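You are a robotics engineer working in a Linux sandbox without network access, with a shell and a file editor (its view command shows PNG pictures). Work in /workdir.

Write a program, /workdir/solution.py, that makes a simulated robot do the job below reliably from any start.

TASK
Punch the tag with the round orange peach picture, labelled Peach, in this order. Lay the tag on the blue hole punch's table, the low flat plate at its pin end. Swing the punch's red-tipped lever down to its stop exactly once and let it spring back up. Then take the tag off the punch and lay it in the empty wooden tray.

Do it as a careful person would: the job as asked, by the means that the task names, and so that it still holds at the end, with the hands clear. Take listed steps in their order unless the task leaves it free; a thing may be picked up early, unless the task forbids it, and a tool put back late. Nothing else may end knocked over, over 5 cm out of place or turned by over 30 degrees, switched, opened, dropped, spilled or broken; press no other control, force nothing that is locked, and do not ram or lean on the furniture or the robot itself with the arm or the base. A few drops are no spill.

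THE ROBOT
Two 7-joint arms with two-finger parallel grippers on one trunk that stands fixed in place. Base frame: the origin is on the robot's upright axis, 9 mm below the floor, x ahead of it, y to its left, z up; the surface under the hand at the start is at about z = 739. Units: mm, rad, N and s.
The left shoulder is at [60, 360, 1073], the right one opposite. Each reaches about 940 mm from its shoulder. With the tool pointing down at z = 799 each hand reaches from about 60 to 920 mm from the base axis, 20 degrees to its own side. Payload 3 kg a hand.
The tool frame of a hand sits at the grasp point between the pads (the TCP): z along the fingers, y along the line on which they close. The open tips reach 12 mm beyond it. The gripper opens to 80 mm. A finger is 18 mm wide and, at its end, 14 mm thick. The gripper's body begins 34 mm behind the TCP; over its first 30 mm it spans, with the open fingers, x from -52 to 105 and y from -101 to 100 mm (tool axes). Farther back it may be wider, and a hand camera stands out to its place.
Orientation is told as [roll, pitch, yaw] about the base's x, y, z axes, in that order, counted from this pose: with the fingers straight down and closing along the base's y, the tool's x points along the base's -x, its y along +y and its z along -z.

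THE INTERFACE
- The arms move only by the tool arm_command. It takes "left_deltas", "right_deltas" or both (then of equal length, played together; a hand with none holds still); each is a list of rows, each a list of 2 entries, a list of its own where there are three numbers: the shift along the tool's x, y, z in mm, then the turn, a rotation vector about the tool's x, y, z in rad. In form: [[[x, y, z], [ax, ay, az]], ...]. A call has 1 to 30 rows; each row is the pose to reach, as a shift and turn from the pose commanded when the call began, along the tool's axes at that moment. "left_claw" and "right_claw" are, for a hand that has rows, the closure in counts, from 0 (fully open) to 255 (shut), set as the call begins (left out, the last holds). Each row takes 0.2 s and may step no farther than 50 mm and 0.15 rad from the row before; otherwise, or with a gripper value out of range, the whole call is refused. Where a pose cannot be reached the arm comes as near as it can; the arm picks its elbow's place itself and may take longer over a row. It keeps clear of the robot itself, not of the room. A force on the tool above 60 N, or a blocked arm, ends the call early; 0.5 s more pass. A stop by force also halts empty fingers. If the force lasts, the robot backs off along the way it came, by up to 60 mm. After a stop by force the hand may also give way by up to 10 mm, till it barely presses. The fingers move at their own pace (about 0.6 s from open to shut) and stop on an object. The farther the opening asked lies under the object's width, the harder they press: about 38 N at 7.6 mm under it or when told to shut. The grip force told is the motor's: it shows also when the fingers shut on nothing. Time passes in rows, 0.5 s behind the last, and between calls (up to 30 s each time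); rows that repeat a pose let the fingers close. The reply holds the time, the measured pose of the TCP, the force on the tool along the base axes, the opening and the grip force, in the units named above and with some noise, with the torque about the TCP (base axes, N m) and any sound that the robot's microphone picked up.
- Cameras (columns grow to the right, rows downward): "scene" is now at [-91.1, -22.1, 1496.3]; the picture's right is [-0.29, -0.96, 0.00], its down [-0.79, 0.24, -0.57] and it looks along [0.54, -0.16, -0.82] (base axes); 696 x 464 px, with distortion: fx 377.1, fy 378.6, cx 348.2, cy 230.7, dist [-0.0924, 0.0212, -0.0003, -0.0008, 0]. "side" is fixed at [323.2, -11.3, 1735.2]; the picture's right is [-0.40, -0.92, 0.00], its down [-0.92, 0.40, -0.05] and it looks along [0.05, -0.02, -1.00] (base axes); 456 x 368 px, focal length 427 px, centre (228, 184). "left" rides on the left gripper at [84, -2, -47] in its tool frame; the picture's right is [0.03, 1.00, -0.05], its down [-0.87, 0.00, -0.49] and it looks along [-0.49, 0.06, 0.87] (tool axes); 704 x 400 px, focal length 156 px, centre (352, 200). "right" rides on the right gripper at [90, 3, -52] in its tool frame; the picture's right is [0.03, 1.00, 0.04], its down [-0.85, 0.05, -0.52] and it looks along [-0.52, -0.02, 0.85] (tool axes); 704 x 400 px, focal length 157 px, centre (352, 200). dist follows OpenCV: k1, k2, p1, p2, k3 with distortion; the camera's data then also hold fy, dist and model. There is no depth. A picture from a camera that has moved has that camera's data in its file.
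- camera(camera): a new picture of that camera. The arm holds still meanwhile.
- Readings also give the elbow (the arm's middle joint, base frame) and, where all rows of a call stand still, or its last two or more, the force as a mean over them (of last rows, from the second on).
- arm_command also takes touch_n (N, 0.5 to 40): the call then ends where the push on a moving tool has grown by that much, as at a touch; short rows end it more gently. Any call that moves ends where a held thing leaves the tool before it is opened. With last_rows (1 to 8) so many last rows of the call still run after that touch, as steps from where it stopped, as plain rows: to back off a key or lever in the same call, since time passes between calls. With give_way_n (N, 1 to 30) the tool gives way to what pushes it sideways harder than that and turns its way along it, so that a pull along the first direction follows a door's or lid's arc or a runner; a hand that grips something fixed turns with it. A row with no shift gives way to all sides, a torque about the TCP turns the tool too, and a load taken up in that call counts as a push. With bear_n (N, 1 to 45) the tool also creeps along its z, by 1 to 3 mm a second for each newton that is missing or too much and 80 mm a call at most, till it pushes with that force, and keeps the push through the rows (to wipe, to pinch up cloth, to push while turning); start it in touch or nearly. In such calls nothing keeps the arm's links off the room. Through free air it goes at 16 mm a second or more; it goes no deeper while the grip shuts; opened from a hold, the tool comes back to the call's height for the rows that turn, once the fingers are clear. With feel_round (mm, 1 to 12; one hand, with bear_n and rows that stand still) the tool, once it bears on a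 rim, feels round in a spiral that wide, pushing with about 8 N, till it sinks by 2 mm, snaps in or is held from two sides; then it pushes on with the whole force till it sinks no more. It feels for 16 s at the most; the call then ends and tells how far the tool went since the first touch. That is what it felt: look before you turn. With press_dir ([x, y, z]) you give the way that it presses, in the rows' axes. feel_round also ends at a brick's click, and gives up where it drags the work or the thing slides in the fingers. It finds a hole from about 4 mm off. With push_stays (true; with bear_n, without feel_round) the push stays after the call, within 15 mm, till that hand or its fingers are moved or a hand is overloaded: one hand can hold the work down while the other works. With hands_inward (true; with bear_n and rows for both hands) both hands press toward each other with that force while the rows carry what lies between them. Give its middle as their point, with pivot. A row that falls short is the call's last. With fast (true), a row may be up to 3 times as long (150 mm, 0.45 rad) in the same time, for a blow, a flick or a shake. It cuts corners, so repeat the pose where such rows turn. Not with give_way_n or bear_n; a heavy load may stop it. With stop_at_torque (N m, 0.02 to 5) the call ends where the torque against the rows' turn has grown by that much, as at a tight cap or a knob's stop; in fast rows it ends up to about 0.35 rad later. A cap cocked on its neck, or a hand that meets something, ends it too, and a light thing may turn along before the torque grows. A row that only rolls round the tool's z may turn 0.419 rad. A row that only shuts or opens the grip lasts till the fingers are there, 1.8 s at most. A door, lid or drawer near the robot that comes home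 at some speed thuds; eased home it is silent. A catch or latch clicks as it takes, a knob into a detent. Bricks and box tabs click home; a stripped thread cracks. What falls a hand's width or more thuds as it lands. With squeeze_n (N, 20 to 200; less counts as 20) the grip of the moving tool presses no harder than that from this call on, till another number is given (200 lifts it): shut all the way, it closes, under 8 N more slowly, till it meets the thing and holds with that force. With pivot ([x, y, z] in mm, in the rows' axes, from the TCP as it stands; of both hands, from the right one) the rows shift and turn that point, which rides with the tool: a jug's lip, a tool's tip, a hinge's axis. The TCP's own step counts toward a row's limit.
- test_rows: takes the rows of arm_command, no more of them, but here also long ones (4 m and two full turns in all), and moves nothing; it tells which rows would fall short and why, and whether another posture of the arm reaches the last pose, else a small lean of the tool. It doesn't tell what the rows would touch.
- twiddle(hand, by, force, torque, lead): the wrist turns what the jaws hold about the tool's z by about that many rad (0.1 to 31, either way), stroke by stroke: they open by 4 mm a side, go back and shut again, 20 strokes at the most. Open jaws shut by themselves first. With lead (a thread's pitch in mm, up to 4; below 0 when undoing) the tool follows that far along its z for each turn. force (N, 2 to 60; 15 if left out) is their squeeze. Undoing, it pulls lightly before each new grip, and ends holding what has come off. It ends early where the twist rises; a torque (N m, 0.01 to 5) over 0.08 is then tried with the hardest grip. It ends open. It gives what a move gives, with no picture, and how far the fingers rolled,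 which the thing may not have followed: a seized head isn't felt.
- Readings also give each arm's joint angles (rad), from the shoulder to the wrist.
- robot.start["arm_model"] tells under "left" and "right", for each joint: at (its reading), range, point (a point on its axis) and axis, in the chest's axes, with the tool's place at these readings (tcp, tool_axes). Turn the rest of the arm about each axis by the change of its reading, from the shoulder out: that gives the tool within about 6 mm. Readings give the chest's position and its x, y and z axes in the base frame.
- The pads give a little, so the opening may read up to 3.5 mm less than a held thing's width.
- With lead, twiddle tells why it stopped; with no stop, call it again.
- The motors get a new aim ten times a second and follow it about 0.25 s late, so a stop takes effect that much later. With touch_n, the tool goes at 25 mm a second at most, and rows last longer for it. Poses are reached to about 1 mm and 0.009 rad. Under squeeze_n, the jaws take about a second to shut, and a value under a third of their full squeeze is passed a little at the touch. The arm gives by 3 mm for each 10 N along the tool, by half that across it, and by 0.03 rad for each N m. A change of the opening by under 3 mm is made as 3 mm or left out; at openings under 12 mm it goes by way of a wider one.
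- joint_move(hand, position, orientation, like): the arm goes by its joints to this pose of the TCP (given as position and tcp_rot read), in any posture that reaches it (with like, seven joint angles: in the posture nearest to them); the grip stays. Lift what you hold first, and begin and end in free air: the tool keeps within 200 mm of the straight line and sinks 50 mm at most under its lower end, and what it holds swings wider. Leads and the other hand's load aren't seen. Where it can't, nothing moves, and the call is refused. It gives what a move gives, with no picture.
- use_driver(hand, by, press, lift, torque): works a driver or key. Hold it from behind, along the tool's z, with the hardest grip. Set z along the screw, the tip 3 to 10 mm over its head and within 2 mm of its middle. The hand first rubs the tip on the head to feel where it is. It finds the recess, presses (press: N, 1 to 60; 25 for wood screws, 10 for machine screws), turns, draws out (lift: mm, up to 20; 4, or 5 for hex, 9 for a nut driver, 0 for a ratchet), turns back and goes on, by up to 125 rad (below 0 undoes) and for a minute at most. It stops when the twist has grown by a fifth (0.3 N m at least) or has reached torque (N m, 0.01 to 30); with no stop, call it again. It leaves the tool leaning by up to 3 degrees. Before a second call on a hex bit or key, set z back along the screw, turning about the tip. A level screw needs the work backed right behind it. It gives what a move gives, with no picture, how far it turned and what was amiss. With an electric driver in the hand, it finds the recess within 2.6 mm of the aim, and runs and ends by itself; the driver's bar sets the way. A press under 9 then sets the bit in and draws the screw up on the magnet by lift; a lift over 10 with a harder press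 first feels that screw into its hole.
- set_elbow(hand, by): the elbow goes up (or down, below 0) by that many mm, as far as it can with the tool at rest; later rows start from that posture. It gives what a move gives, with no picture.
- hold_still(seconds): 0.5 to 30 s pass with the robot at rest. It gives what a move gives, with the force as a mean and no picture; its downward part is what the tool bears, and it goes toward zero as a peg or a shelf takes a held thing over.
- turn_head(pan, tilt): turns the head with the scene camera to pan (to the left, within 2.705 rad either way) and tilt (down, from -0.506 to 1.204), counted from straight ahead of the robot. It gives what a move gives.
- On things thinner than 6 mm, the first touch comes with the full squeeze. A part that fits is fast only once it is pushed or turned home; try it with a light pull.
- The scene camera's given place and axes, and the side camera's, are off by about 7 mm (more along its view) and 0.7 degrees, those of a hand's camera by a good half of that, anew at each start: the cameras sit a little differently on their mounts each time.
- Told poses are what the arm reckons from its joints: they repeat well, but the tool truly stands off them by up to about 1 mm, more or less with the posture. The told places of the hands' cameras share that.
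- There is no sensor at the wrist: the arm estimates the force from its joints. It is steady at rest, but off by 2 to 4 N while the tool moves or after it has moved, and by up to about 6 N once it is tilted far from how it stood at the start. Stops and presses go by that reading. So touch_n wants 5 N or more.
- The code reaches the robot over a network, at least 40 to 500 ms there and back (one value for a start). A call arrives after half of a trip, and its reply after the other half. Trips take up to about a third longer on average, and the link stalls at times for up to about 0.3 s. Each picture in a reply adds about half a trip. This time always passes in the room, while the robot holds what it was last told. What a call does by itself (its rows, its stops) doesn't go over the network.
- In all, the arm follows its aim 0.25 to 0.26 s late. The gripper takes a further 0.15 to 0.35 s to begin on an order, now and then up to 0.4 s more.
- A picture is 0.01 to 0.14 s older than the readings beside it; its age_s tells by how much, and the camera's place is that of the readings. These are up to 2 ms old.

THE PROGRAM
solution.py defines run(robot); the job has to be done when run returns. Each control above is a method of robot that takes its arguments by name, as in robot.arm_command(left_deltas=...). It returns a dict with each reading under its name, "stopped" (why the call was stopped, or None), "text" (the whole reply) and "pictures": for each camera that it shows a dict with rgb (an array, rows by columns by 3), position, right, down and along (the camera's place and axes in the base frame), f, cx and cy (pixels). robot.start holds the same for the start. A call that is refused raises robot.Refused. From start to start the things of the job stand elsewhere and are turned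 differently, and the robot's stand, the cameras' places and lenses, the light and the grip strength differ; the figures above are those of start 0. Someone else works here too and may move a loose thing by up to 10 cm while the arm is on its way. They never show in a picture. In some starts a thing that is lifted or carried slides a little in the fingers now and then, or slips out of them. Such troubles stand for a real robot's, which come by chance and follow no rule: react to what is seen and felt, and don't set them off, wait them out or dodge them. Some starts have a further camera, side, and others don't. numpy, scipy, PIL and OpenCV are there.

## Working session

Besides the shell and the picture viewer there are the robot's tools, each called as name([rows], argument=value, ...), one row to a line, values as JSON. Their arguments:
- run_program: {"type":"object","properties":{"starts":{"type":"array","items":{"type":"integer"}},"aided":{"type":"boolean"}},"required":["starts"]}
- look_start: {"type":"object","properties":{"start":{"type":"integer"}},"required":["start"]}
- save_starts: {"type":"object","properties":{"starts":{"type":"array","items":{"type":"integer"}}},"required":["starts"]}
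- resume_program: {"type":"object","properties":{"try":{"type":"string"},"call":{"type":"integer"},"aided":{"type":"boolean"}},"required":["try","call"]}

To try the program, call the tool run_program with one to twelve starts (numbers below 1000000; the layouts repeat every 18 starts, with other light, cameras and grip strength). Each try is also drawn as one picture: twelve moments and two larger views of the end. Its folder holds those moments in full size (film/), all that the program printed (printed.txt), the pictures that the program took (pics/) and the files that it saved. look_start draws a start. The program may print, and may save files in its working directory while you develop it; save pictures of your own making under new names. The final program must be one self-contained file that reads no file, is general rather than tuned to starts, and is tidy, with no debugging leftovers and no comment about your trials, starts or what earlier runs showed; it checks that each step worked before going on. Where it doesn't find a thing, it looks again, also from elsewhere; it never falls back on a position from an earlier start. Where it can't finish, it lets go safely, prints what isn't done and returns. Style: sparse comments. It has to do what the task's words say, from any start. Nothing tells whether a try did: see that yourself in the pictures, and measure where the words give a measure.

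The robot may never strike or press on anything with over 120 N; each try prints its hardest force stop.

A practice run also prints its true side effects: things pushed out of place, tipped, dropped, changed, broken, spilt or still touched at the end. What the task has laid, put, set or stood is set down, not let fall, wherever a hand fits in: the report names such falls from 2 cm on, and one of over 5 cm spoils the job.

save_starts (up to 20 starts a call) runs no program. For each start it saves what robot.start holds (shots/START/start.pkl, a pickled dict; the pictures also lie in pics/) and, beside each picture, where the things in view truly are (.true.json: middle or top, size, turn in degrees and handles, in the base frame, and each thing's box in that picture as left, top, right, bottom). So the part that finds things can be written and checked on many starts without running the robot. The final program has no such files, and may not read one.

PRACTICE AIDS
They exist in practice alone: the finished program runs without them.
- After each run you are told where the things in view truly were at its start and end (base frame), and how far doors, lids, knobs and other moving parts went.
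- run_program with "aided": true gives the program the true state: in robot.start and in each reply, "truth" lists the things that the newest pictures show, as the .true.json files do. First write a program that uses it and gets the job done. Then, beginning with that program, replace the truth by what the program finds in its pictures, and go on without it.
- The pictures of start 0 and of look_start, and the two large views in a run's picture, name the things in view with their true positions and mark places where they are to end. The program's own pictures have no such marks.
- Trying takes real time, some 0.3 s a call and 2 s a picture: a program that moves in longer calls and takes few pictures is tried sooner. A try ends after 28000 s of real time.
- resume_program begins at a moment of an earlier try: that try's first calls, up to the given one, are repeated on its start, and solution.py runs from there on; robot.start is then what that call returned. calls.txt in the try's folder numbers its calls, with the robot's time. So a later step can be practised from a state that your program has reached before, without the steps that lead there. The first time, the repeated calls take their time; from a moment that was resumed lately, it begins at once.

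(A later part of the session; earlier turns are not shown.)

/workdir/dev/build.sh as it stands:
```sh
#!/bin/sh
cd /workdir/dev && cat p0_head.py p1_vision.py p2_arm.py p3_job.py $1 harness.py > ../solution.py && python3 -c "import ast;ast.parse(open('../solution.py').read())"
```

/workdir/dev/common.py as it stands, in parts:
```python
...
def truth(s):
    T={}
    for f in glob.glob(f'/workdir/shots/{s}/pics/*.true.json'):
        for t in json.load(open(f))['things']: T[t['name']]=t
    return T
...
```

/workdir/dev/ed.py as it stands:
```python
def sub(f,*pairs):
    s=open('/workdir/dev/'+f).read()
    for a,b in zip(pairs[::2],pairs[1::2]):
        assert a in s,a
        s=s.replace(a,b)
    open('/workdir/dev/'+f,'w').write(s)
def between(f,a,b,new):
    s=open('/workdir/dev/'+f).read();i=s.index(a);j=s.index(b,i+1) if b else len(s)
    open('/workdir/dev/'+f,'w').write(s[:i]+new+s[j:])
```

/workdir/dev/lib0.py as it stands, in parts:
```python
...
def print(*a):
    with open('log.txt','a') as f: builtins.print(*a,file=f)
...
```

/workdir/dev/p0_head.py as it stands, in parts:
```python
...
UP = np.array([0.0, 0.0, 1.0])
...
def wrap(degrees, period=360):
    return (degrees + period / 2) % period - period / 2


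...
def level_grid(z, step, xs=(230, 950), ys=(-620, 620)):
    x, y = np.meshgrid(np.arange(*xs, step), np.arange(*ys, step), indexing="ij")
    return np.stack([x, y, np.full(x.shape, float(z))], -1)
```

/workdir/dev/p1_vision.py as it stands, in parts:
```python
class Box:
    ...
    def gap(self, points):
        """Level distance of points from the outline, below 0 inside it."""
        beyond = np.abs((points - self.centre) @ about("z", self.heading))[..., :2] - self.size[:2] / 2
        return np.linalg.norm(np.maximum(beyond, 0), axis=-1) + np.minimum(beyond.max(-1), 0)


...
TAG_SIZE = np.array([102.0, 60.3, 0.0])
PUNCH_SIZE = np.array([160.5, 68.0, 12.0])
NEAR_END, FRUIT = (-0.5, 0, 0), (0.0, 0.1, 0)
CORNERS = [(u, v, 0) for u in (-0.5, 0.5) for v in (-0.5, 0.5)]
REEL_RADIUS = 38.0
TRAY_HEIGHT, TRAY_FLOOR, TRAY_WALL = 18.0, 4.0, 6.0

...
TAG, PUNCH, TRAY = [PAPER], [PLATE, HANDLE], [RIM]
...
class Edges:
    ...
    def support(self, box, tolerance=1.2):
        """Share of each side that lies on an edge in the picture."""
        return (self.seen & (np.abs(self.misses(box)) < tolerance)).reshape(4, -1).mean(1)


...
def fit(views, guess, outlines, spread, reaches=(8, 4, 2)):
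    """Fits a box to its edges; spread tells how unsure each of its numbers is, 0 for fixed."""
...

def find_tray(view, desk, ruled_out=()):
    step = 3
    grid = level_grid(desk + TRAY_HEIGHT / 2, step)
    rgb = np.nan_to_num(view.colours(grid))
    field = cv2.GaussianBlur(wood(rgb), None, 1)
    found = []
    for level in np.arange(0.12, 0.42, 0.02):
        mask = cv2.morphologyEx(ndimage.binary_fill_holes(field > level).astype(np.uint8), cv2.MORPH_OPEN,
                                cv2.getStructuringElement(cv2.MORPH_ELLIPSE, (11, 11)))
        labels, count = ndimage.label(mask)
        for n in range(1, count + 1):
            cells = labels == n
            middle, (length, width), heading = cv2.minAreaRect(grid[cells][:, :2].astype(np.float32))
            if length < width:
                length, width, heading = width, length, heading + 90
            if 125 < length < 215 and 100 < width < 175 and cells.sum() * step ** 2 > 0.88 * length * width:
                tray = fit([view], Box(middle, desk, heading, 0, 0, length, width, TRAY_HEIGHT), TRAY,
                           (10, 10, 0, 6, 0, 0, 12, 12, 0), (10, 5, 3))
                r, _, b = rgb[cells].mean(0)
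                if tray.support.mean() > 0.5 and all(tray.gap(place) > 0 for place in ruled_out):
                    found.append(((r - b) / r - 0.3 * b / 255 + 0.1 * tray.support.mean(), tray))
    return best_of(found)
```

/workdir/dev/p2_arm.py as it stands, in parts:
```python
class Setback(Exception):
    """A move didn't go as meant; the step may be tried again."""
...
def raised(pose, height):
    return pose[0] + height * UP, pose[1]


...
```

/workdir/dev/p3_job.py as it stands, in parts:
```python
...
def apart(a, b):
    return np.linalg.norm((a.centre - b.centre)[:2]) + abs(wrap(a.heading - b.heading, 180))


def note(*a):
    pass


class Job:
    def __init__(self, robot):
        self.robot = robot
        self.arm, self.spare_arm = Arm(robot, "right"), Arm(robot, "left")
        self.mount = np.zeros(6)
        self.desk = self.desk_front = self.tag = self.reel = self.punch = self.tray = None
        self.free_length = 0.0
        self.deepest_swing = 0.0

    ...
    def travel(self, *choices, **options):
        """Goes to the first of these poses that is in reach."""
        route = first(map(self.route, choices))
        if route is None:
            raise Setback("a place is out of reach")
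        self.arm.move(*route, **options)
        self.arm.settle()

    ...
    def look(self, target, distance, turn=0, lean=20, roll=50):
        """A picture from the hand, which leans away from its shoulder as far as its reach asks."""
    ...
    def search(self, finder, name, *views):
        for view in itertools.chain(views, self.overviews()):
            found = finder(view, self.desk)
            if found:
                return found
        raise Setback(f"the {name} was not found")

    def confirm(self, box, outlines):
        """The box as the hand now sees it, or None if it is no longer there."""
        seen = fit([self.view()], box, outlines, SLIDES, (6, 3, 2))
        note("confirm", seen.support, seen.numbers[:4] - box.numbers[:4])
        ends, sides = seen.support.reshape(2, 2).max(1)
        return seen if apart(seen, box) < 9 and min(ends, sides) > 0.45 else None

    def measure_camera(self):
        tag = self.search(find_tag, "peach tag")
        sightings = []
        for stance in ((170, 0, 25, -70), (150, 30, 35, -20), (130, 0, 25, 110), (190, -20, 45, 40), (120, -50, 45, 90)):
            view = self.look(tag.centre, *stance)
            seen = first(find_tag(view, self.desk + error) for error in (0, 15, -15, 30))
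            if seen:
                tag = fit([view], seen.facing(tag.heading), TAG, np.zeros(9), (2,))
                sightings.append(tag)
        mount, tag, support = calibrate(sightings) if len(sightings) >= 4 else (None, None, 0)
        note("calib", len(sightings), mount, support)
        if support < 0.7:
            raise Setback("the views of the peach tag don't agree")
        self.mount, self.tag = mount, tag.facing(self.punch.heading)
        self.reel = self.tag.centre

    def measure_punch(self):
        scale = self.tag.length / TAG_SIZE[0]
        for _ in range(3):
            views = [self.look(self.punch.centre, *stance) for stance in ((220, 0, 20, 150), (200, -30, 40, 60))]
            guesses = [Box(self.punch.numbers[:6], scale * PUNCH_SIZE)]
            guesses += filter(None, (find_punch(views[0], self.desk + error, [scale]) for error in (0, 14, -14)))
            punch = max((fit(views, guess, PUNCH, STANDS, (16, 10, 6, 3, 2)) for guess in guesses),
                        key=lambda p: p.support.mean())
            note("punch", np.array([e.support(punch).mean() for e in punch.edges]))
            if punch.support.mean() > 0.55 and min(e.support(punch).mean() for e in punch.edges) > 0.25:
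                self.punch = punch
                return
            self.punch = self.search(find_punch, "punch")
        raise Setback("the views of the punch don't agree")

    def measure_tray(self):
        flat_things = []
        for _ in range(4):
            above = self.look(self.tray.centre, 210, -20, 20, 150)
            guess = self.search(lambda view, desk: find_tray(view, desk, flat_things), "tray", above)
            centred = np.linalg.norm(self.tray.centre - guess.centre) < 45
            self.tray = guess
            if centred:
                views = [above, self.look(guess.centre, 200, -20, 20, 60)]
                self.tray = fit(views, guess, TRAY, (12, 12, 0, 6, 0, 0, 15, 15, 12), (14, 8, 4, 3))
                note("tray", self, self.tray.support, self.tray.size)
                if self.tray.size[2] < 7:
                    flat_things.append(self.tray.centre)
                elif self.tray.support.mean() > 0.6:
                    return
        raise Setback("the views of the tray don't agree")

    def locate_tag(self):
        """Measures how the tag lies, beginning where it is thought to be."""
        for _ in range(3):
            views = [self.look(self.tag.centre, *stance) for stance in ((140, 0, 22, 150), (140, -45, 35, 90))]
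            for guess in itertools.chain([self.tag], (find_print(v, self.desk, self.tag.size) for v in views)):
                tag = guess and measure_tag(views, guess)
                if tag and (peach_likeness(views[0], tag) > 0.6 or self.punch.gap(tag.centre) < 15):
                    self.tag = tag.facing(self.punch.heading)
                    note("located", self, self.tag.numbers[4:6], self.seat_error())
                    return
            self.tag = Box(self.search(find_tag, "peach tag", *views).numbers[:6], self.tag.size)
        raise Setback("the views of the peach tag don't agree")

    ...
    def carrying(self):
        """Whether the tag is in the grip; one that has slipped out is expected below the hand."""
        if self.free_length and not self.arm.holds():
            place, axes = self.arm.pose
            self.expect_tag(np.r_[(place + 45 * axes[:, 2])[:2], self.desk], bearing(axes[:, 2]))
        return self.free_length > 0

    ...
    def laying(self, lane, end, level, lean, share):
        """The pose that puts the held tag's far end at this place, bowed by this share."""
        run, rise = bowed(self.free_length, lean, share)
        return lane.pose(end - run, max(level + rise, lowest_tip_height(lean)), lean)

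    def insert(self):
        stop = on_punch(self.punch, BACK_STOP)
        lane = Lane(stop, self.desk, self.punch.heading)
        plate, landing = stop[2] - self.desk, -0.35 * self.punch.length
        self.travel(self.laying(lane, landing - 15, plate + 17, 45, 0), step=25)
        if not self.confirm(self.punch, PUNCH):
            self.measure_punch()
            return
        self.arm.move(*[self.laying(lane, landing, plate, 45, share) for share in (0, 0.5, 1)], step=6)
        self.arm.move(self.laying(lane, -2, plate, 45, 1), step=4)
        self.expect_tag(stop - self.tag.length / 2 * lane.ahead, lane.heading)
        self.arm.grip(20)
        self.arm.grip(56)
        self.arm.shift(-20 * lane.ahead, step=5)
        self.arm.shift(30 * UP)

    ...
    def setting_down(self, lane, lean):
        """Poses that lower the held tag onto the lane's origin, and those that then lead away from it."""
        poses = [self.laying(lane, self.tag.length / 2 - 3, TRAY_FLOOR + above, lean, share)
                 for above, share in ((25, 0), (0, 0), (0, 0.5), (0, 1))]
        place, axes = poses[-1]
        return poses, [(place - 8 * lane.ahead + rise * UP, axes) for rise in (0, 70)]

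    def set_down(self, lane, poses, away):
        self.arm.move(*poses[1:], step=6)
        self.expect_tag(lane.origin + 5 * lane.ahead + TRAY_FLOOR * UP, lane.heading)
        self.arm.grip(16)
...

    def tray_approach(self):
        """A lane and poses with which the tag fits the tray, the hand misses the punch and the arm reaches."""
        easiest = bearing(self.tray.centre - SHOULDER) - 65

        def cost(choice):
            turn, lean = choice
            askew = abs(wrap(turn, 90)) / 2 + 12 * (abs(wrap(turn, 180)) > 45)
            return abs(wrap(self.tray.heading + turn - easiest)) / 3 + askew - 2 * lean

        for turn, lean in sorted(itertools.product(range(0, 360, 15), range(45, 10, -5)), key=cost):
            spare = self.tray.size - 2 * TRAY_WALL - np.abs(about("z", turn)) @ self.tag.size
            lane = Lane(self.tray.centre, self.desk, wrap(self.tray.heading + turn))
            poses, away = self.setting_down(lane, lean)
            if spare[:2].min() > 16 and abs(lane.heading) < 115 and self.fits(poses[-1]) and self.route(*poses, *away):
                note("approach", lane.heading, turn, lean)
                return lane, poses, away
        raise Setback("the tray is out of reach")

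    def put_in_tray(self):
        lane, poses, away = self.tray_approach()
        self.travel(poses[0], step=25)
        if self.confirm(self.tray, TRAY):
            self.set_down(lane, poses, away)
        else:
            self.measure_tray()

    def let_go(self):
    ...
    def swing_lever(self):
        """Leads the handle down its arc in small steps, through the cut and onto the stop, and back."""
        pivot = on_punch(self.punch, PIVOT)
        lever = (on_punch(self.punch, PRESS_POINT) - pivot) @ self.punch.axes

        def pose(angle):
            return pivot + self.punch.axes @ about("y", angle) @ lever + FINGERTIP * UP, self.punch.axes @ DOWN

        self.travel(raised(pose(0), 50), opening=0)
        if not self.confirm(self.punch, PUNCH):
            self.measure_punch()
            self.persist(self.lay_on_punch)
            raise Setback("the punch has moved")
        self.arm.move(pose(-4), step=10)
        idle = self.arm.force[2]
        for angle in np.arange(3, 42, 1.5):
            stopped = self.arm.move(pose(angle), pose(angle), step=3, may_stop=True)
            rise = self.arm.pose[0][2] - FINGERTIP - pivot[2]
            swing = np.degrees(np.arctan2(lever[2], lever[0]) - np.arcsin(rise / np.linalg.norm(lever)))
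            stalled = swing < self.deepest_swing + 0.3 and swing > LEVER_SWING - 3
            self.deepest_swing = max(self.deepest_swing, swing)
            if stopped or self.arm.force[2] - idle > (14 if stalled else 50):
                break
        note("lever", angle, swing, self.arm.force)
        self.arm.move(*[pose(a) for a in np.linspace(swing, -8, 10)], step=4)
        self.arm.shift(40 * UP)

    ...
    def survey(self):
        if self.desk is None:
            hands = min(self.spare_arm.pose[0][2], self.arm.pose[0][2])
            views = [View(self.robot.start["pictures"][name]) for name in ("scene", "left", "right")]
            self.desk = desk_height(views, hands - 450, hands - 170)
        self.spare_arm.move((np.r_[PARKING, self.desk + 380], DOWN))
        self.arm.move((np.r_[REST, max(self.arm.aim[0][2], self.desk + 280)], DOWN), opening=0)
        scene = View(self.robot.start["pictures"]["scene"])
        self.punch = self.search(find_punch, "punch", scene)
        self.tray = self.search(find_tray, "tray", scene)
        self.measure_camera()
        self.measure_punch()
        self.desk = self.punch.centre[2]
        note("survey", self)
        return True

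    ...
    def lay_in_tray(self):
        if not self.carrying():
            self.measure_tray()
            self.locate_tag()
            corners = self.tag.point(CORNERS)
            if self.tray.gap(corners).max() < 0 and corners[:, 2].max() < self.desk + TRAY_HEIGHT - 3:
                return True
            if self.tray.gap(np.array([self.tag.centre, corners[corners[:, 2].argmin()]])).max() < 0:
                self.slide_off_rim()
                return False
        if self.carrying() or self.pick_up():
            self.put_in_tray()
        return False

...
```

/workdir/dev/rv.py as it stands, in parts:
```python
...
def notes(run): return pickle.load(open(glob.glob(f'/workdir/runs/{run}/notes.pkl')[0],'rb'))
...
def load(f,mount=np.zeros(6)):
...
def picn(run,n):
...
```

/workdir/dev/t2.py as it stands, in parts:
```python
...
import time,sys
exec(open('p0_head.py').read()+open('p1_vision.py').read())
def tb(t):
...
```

```bash
cd /workdir/dev; mkdir -p bak2; cp p?_*.py bak2/; cat > e8.py <<'E'
from ed import *
sub('p1_vision.py',
"PUNCH_SIZE = np.array([160.5, 68.0, 12.0])\n","PUNCH_SIZE = np.array([160.5, 68.0, 12.0])\nTRAY_SIZE = np.array([156.0, 129.0, 17.5])\n",
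"TRAY_HEIGHT, TRAY_FLOOR, TRAY_WALL = 18.0, 4.0, 6.0","TRAY_FLOOR, TRAY_WALL = 4.0, 6.0",
"""def find_tray(view, desk, ruled_out=()):
    step = 3
    grid = level_grid(desk + TRAY_HEIGHT / 2, step)""",
"""def find_tray(view, desk, scale):
    step, size = 3, scale * TRAY_SIZE
    grid = level_grid(desk + size[2] / 2, step)""",
"length, width, TRAY_HEIGHT), TRAY,","length, width, size[2]), TRAY,",
"all(tray.gap(place) > 0 for place in ruled_out)","np.abs(tray.size / size - 1).max() < 0.145")
between('p3_job.py',"    def measure_tray(self):","    def locate_tag",'''    def search_tray(self, *views):
        return self.search(lambda view, desk: find_tray(view, desk, self.scale), "tray", *views)

    def measure_tray(self):
        for _ in range(3):
            target = self.tray.centre
            above = self.look(target, 210, -20, 20, 150)
            self.tray = self.search_tray(above)
            if np.linalg.norm(self.tray.centre - target) < 45:
                views = [above, self.look(self.tray.centre, 200, -20, 20, 60)]
                self.tray = fit(views, self.tray, TRAY, (12, 12, 0, 6, 0, 0, 9, 9, 0), (8, 4, 3))
                note("tray", self, self.tray.support, self.tray.numbers)
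                if max(e.support(self.tray).mean() for e in self.tray.edges) > 0.6:
                    return self.tray
        raise Setback("the views of the tray don't agree")

''')
sub('p3_job.py',
"self.desk = self.desk_front = self.tag","self.desk = self.desk_front = self.scale = self.tag",
"        self.reel = self.tag.centre\n","        self.reel, self.scale = self.tag.centre, self.tag.length / TAG_SIZE[0]\n",
"        scale = self.tag.length / TAG_SIZE[0]\n        for _ in range(3):\n            views","        for _ in range(3):\n            views",
"scale * PUNCH_SIZE)]","self.scale * PUNCH_SIZE)]",
"self.desk + error, [scale])","self.desk + error, [self.scale])",
"                self.punch = punch\n                return\n","                self.punch = punch\n                return punch\n",
"""        self.tray = self.search(find_tray, "tray", scene)\n""","",
"""        self.desk = self.punch.centre[2]\n""","""        self.desk = self.punch.centre[2]\n        self.tray = self.search_tray(scene)\n""",
"self.desk + TRAY_HEIGHT - 3","self.desk + self.tray.size[2] - 3",
"""    def measure_camera(self):""",
'''    def hover(self, pose, box, outlines, measure):
        """Goes to a pose over the punch or the tray; returns whether that still stands where it did."""
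        self.travel(pose, step=25, opening=0)
        if not self.confirm(box, outlines):
            if apart(measure(), box) > 5:
                return False
            self.travel(pose, step=25)
        return True

    def measure_camera(self):''',
"""        self.travel(self.laying(lane, landing - 15, plate + 17, 45, 0), step=25)
        if not self.confirm(self.punch, PUNCH):
            self.measure_punch()
            return
""","""        above = self.laying(lane, landing - 15, plate + 17, 45, 0)
        if not (self.hover(above, self.punch, PUNCH, self.measure_punch) and self.carrying()):
            return
""",
"""        self.travel(poses[0], step=25)
        if self.confirm(self.tray, TRAY):
            self.set_down(lane, poses, away)
        else:
            self.measure_tray()
""","""        if self.hover(poses[0], self.tray, TRAY, self.measure_tray) and self.carrying():
            self.set_down(lane, poses, away)
""",
"""        self.travel(raised(pose(0), 50), opening=0)
        if not self.confirm(self.punch, PUNCH):
            self.measure_punch()
            self.persist""","""        if not self.hover(raised(pose(0), 50), self.punch, PUNCH, self.measure_punch):
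            self.persist""",
"(place - 8 * lane.ahead + rise * UP, axes) for rise in (0, 70)","(place - 9 * lane.ahead + rise * UP, axes) for rise in (6, 70)",
)
E
python3 e8.py; cat > t7.py <<'E'
from rv import *
import re
for d in sorted(glob.glob('/workdir/runs/0[12]*_start*')):
    run=os.path.basename(d)
    try: N=notes(run)
    except Exception: continue
    t=truth(int(run.split('start')[1].split('_')[0])%18); r=t['wooden tag tray']
    for st in [n for n in N if n[0]=='tray'][:1]+[n for n in N if n[0]=='tray'][1:2]:
        S=st[2]
        try: V=[load(p,S['mount']) for p in picn(run,st[1])[-2:]]
        except Exception: continue
        if len(V)<2: continue
        k=S['tag'][6]/102
        g=find_tray(V[0],S['desk'],k)
        if g is None: print(run,'none');continue
        b=fit(V,g,TRAY,(12,12,0,6,0,0,9,9,0),(8,4,3))
        print(run,(b.centre[:2]-r['centre'][:2]).round(0),round(wrap(b.heading-r['yaw'],180)),(b.size[:2]-r['size'][:2]).round(0),[round(e.support(b).mean(),2).item() for e in b.edges],end=' | ')
    print()
E
python3 t7.py | grep .
```

```text
012_start6 none
016_start3 [-1.  1.] 0 [5. 4.] [1.0, 1.0] | 016_start3 [-1. -0.] 0 [5. 4.] [1.0, 1.0] | 
017_start1 [-0.  0.] 0 [5. 4.] [1.0, 0.98] | 017_start1 [-0.  0.] 0 [5. 4.] [0.98, 0.99] | 
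018_start11 [1. 1.] -1 [2. 3.] [1.0, 1.0] | 018_start11 [0. 1.] 0 [1. 3.] [1.0, 0.94] | 
018_start13 [0. 0.] 0 [-0.  1.] [1.0, 1.0] | 018_start13 [0. 0.] 0 [-0.  1.] [1.0, 1.0] | 
018_start16 [-3.  1.] 1 [-1.  2.] [0.75, 0.88] | 018_start16 [-3. -1.] 1 [-1. -6.] [0.95, 1.0] | 
018_start5 [-1.  1.] 0 [4. 4.] [1.0, 1.0] | 018_start5 [0. 1.] 0 [4. 2.] [0.76, 0.98] | 
019_start110 [-1.  1.] 0 [3. 3.] [0.99, 1.0] | 019_start110 [-1.  1.] 0 [4. 3.] [0.95, 1.0] | 
020_start108 [0. 1.] 0 [2. 2.] [0.98, 1.0] | 020_start108 [-0.  1.] 0 [0. 2.] [0.99, 0.94] | 
020_start112 [ 1. -0.] 0 [4. 3.] [1.0, 1.0] | 020_start112 [0. 0.] 0 [2. 3.] [0.88, 1.0] | 
020_start115 [-1.  1.] 0 [5. 5.] [0.95, 1.0] | 020_start115 [-0.  1.] 0 [5. 6.] [1.0, 1.0] | 
020_start116 [-1.  2.] 0 [3. 2.] [1.0, 1.0] | 020_start116 [-0.  2.] 0 [3. 2.] [1.0, 1.0] | 
020_start118 [1. 1.] 0 [5. 6.] [0.99, 1.0] | 
021_start117 [0. 0.] 0 [3. 4.] [1.0, 1.0] | 021_start117 [0. 0.] 0 [3. 4.] [1.0, 1.0] | 
021_start118 [2. 1.] 0 [5. 5.] [1.0, 1.0] | 021_start118 [2. 1.] 0 [5. 5.] [0.99, 1.0] | 
023_start14 [-0.  1.] 0 [6. 5.] [0.78, 0.96] | 023_start14 [-0.  1.] 0 [5. 5.] [0.89, 1.0] | 
024_start109 [-0.  1.] 0 [3. 2.] [0.86, 0.92] | 024_start109 [-1.  1.] 0 [ 2. -3.] [0.95, 0.0] | 
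024_start111 [-1.  0.] 0 [3. 4.] [0.99, 1.0] | 024_start111 [-4.  6.] 1 [3. 4.] [0.96, 1.0] | 
024_start113 [0. 0.] 0 [6. 4.] [0.89, 1.0] | 024_start113 [0. 0.] 0 [6. 5.] [0.95, 1.0] | 
024_start114 [ 1. -0.] -1 [3. 2.] [1.0, 1.0] | 024_start114 [1. 1.] -1 [3. 2.] [1.0, 1.0] | 
```

```bash
cd /workdir/dev; python3 - <<'E'
from ed import *
sub('p3_job.py',"self.travel(pose, step=25, opening=0)","self.travel(pose, step=25)","spare[:2].min() > 16","spare[:2].min() > 17")
E
./build.sh
```

```text
(no output)
```

run_program(starts=[109])

```text
start 109: the program ran to its end; ended at 251 s after 153 calls; force stops 0; side effects: none; picture: runs/025_start109/film.png
truly, at the start (base frame, mm): peach tag middle [465.0, 244.0, 741.0], its own corners [[411.0, 268.0, 741.0], [418.0, 208.0, 741.0], [519.0, 220.0, 741.0], [512.0, 279.0, 741.0]], 100% lying open; tag punch's table top [437.0, 78.0, 732.0], turned -88.0 degrees; tag punch lever middle [526.0, 82.0, 784.0], turned to -0.0 degrees (shut 0.0, open 21.0); wooden tag tray middle [468.0, -66.0, 729.0], turned 147.0 degrees; thread tension dial middle [659.0, -414.0, 950.0], turned to 90.0 degrees (shut 0.0, open 180.0); bobbin cover middle [633.0, -363.0, 796.0], slid to 0.0 (shut 0.0, open 35.0); accessory drawer middle [679.0, -297.0, 759.0], slid to 0.0 (shut 0.0, open 54.0); brown thread bobbin middle [652.0, -362.0, 787.0], turned -88.0 degrees; plum tag middle [627.0, -52.0, 720.0], its own corners [[576.0, -21.0, 720.0], [576.0, -81.0, 720.0], [677.0, -82.0, 720.0], [678.0, -22.0, 720.0]], 100% lying open; presser foot middle [704.0, -360.0, 832.0], slid to 6.0 (shut 0.0, open 9.0); feed dog middle [690.0, -361.0, 795.0], slid to -0.0 (shut -1.0, open 3.0); lemon tag middle [620.0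, 29.0, 720.0], its own corners [[565.0, 51.0, 720.0], [574.0, -9.0, 720.0], [674.0, 6.0, 720.0], [665.0, 66.0, 720.0]], 100% lying open; presser foot lever middle [798.0, -345.0, 885.0], turned to 70.0 degrees (shut 0.0, open 70.0); tag punch middle [504.0, 81.0, 746.0], turned -88.0 degrees; stitch width dial middle [655.0, -497.0, 920.0], turned to 96.0 degrees (shut 0.0, open 120.0); journal page middle [625.0, 367.0, 720.0], its own corners [[548.0, 411.0, 720.0], [558.0, 310.0, 720.0], [701.0, 323.0, 720.0], [691.0, 424.0, 720.0]], 100% lying open
truly, at the end (base frame, mm): peach tag middle [469.0, -66.0, 724.0], its own corners [[443.0, -13.0, 724.0], [410.0, -64.0, 724.0], [496.0, -119.0, 724.0], [528.0, -69.0, 724.0]], 100% lying open; tag punch's table top [439.0, 78.0, 732.0], turned -88.0 degrees; tag punch lever middle [527.0, 82.0, 784.0], turned to -0.0 degrees (shut 0.0, open 21.0); wooden tag tray middle [468.0, -66.0, 729.0], turned 147.0 degrees; tag punch middle [505.0, 81.0, 746.0], turned -88.0 degrees; plum tag middle [627.0, -52.0, 720.0], its own corners [[576.0, -21.0, 720.0], [576.0, -81.0, 720.0], [677.0, -82.0, 720.0], [678.0, -22.0, 720.0]], 100% lying open; lemon tag middle [620.0, 29.0, 720.0], its own corners [[566.0, 51.0, 720.0], [575.0, -8.0, 720.0], [675.0, 7.0, 720.0], [666.0, 66.0, 720.0]], 100% lying open; apple tag middle [620.0, 109.0, 720.0], its own corners [[569.0, 139.0, 720.0], [570.0, 79.0, 720.0], [671.0, 80.0, 720.0], [671.0, 140.0, 720.0]], 100% lying open; bobbin cover middle [633.0, -363.0, 796.0], slid to 0.0 (shut 0.0, open 35.0); accessory drawer middle [679.0, -297.0, 759.0], slid to 0.0 (shut 0.0, open 54.0); cream ribbon reel middle [469.0, 244.0, 730.0], turned -88.0 degrees; brown thread bobbin middle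 [652.0, -362.0, 787.0], turned -88.0 degrees; thread tension dial middle [659.0, -414.0, 950.0], turned to 90.0 degrees (shut 0.0, open 180.0); brown backing card middle [753.0, -25.0, 720.0], its own corners [[697.0, 10.0, 720.0], [697.0, -58.0, 720.0], [808.0, -59.0, 720.0], [809.0, 8.0, 720.0]], 100% lying open; presser foot middle [704.0, -360.0, 832.0], slid to 6.0 (shut 0.0, open 9.0); feed dog middle [690.0, -361.0, 795.0], slid to -0.0 (shut -1.0, open 3.0)
truly, parts that move: tag punch lever turns from 0 (shut) to 21 (open) degrees: -0 at the start, -0 to 21 on the way, -0 at the end; thread tension dial turns from 0 (shut) to 180 (open) degrees: 90 at the start, 90 to 90 on the way, 90 at the end; bobbin cover slides from 0 (shut) to 35 (open) mm: 0 at the start, 0 to 0 on the way, 0 at the end; accessory drawer slides from 0 (shut) to 54 (open) mm: 0 at the start, 0 to 0 on the way, 0 at the end; presser foot slides from 0 (shut) to 9 (open) mm: 6 at the start, 6 to 6 on the way, 6 at the end; feed dog slides from -1 (shut) to 3 (open) mm: -0 at the start, -0 to -0 on the way, -0 at the end; presser foot lever turns from 0 (shut) to 70 (open) degrees: 70 at the start, 70 to 70 on the way, 70 at the end; stitch width dial turns from 0 (shut) to 120 (open) degrees: 96 at the start, 96 to 96 on the way, 96 at the end
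```

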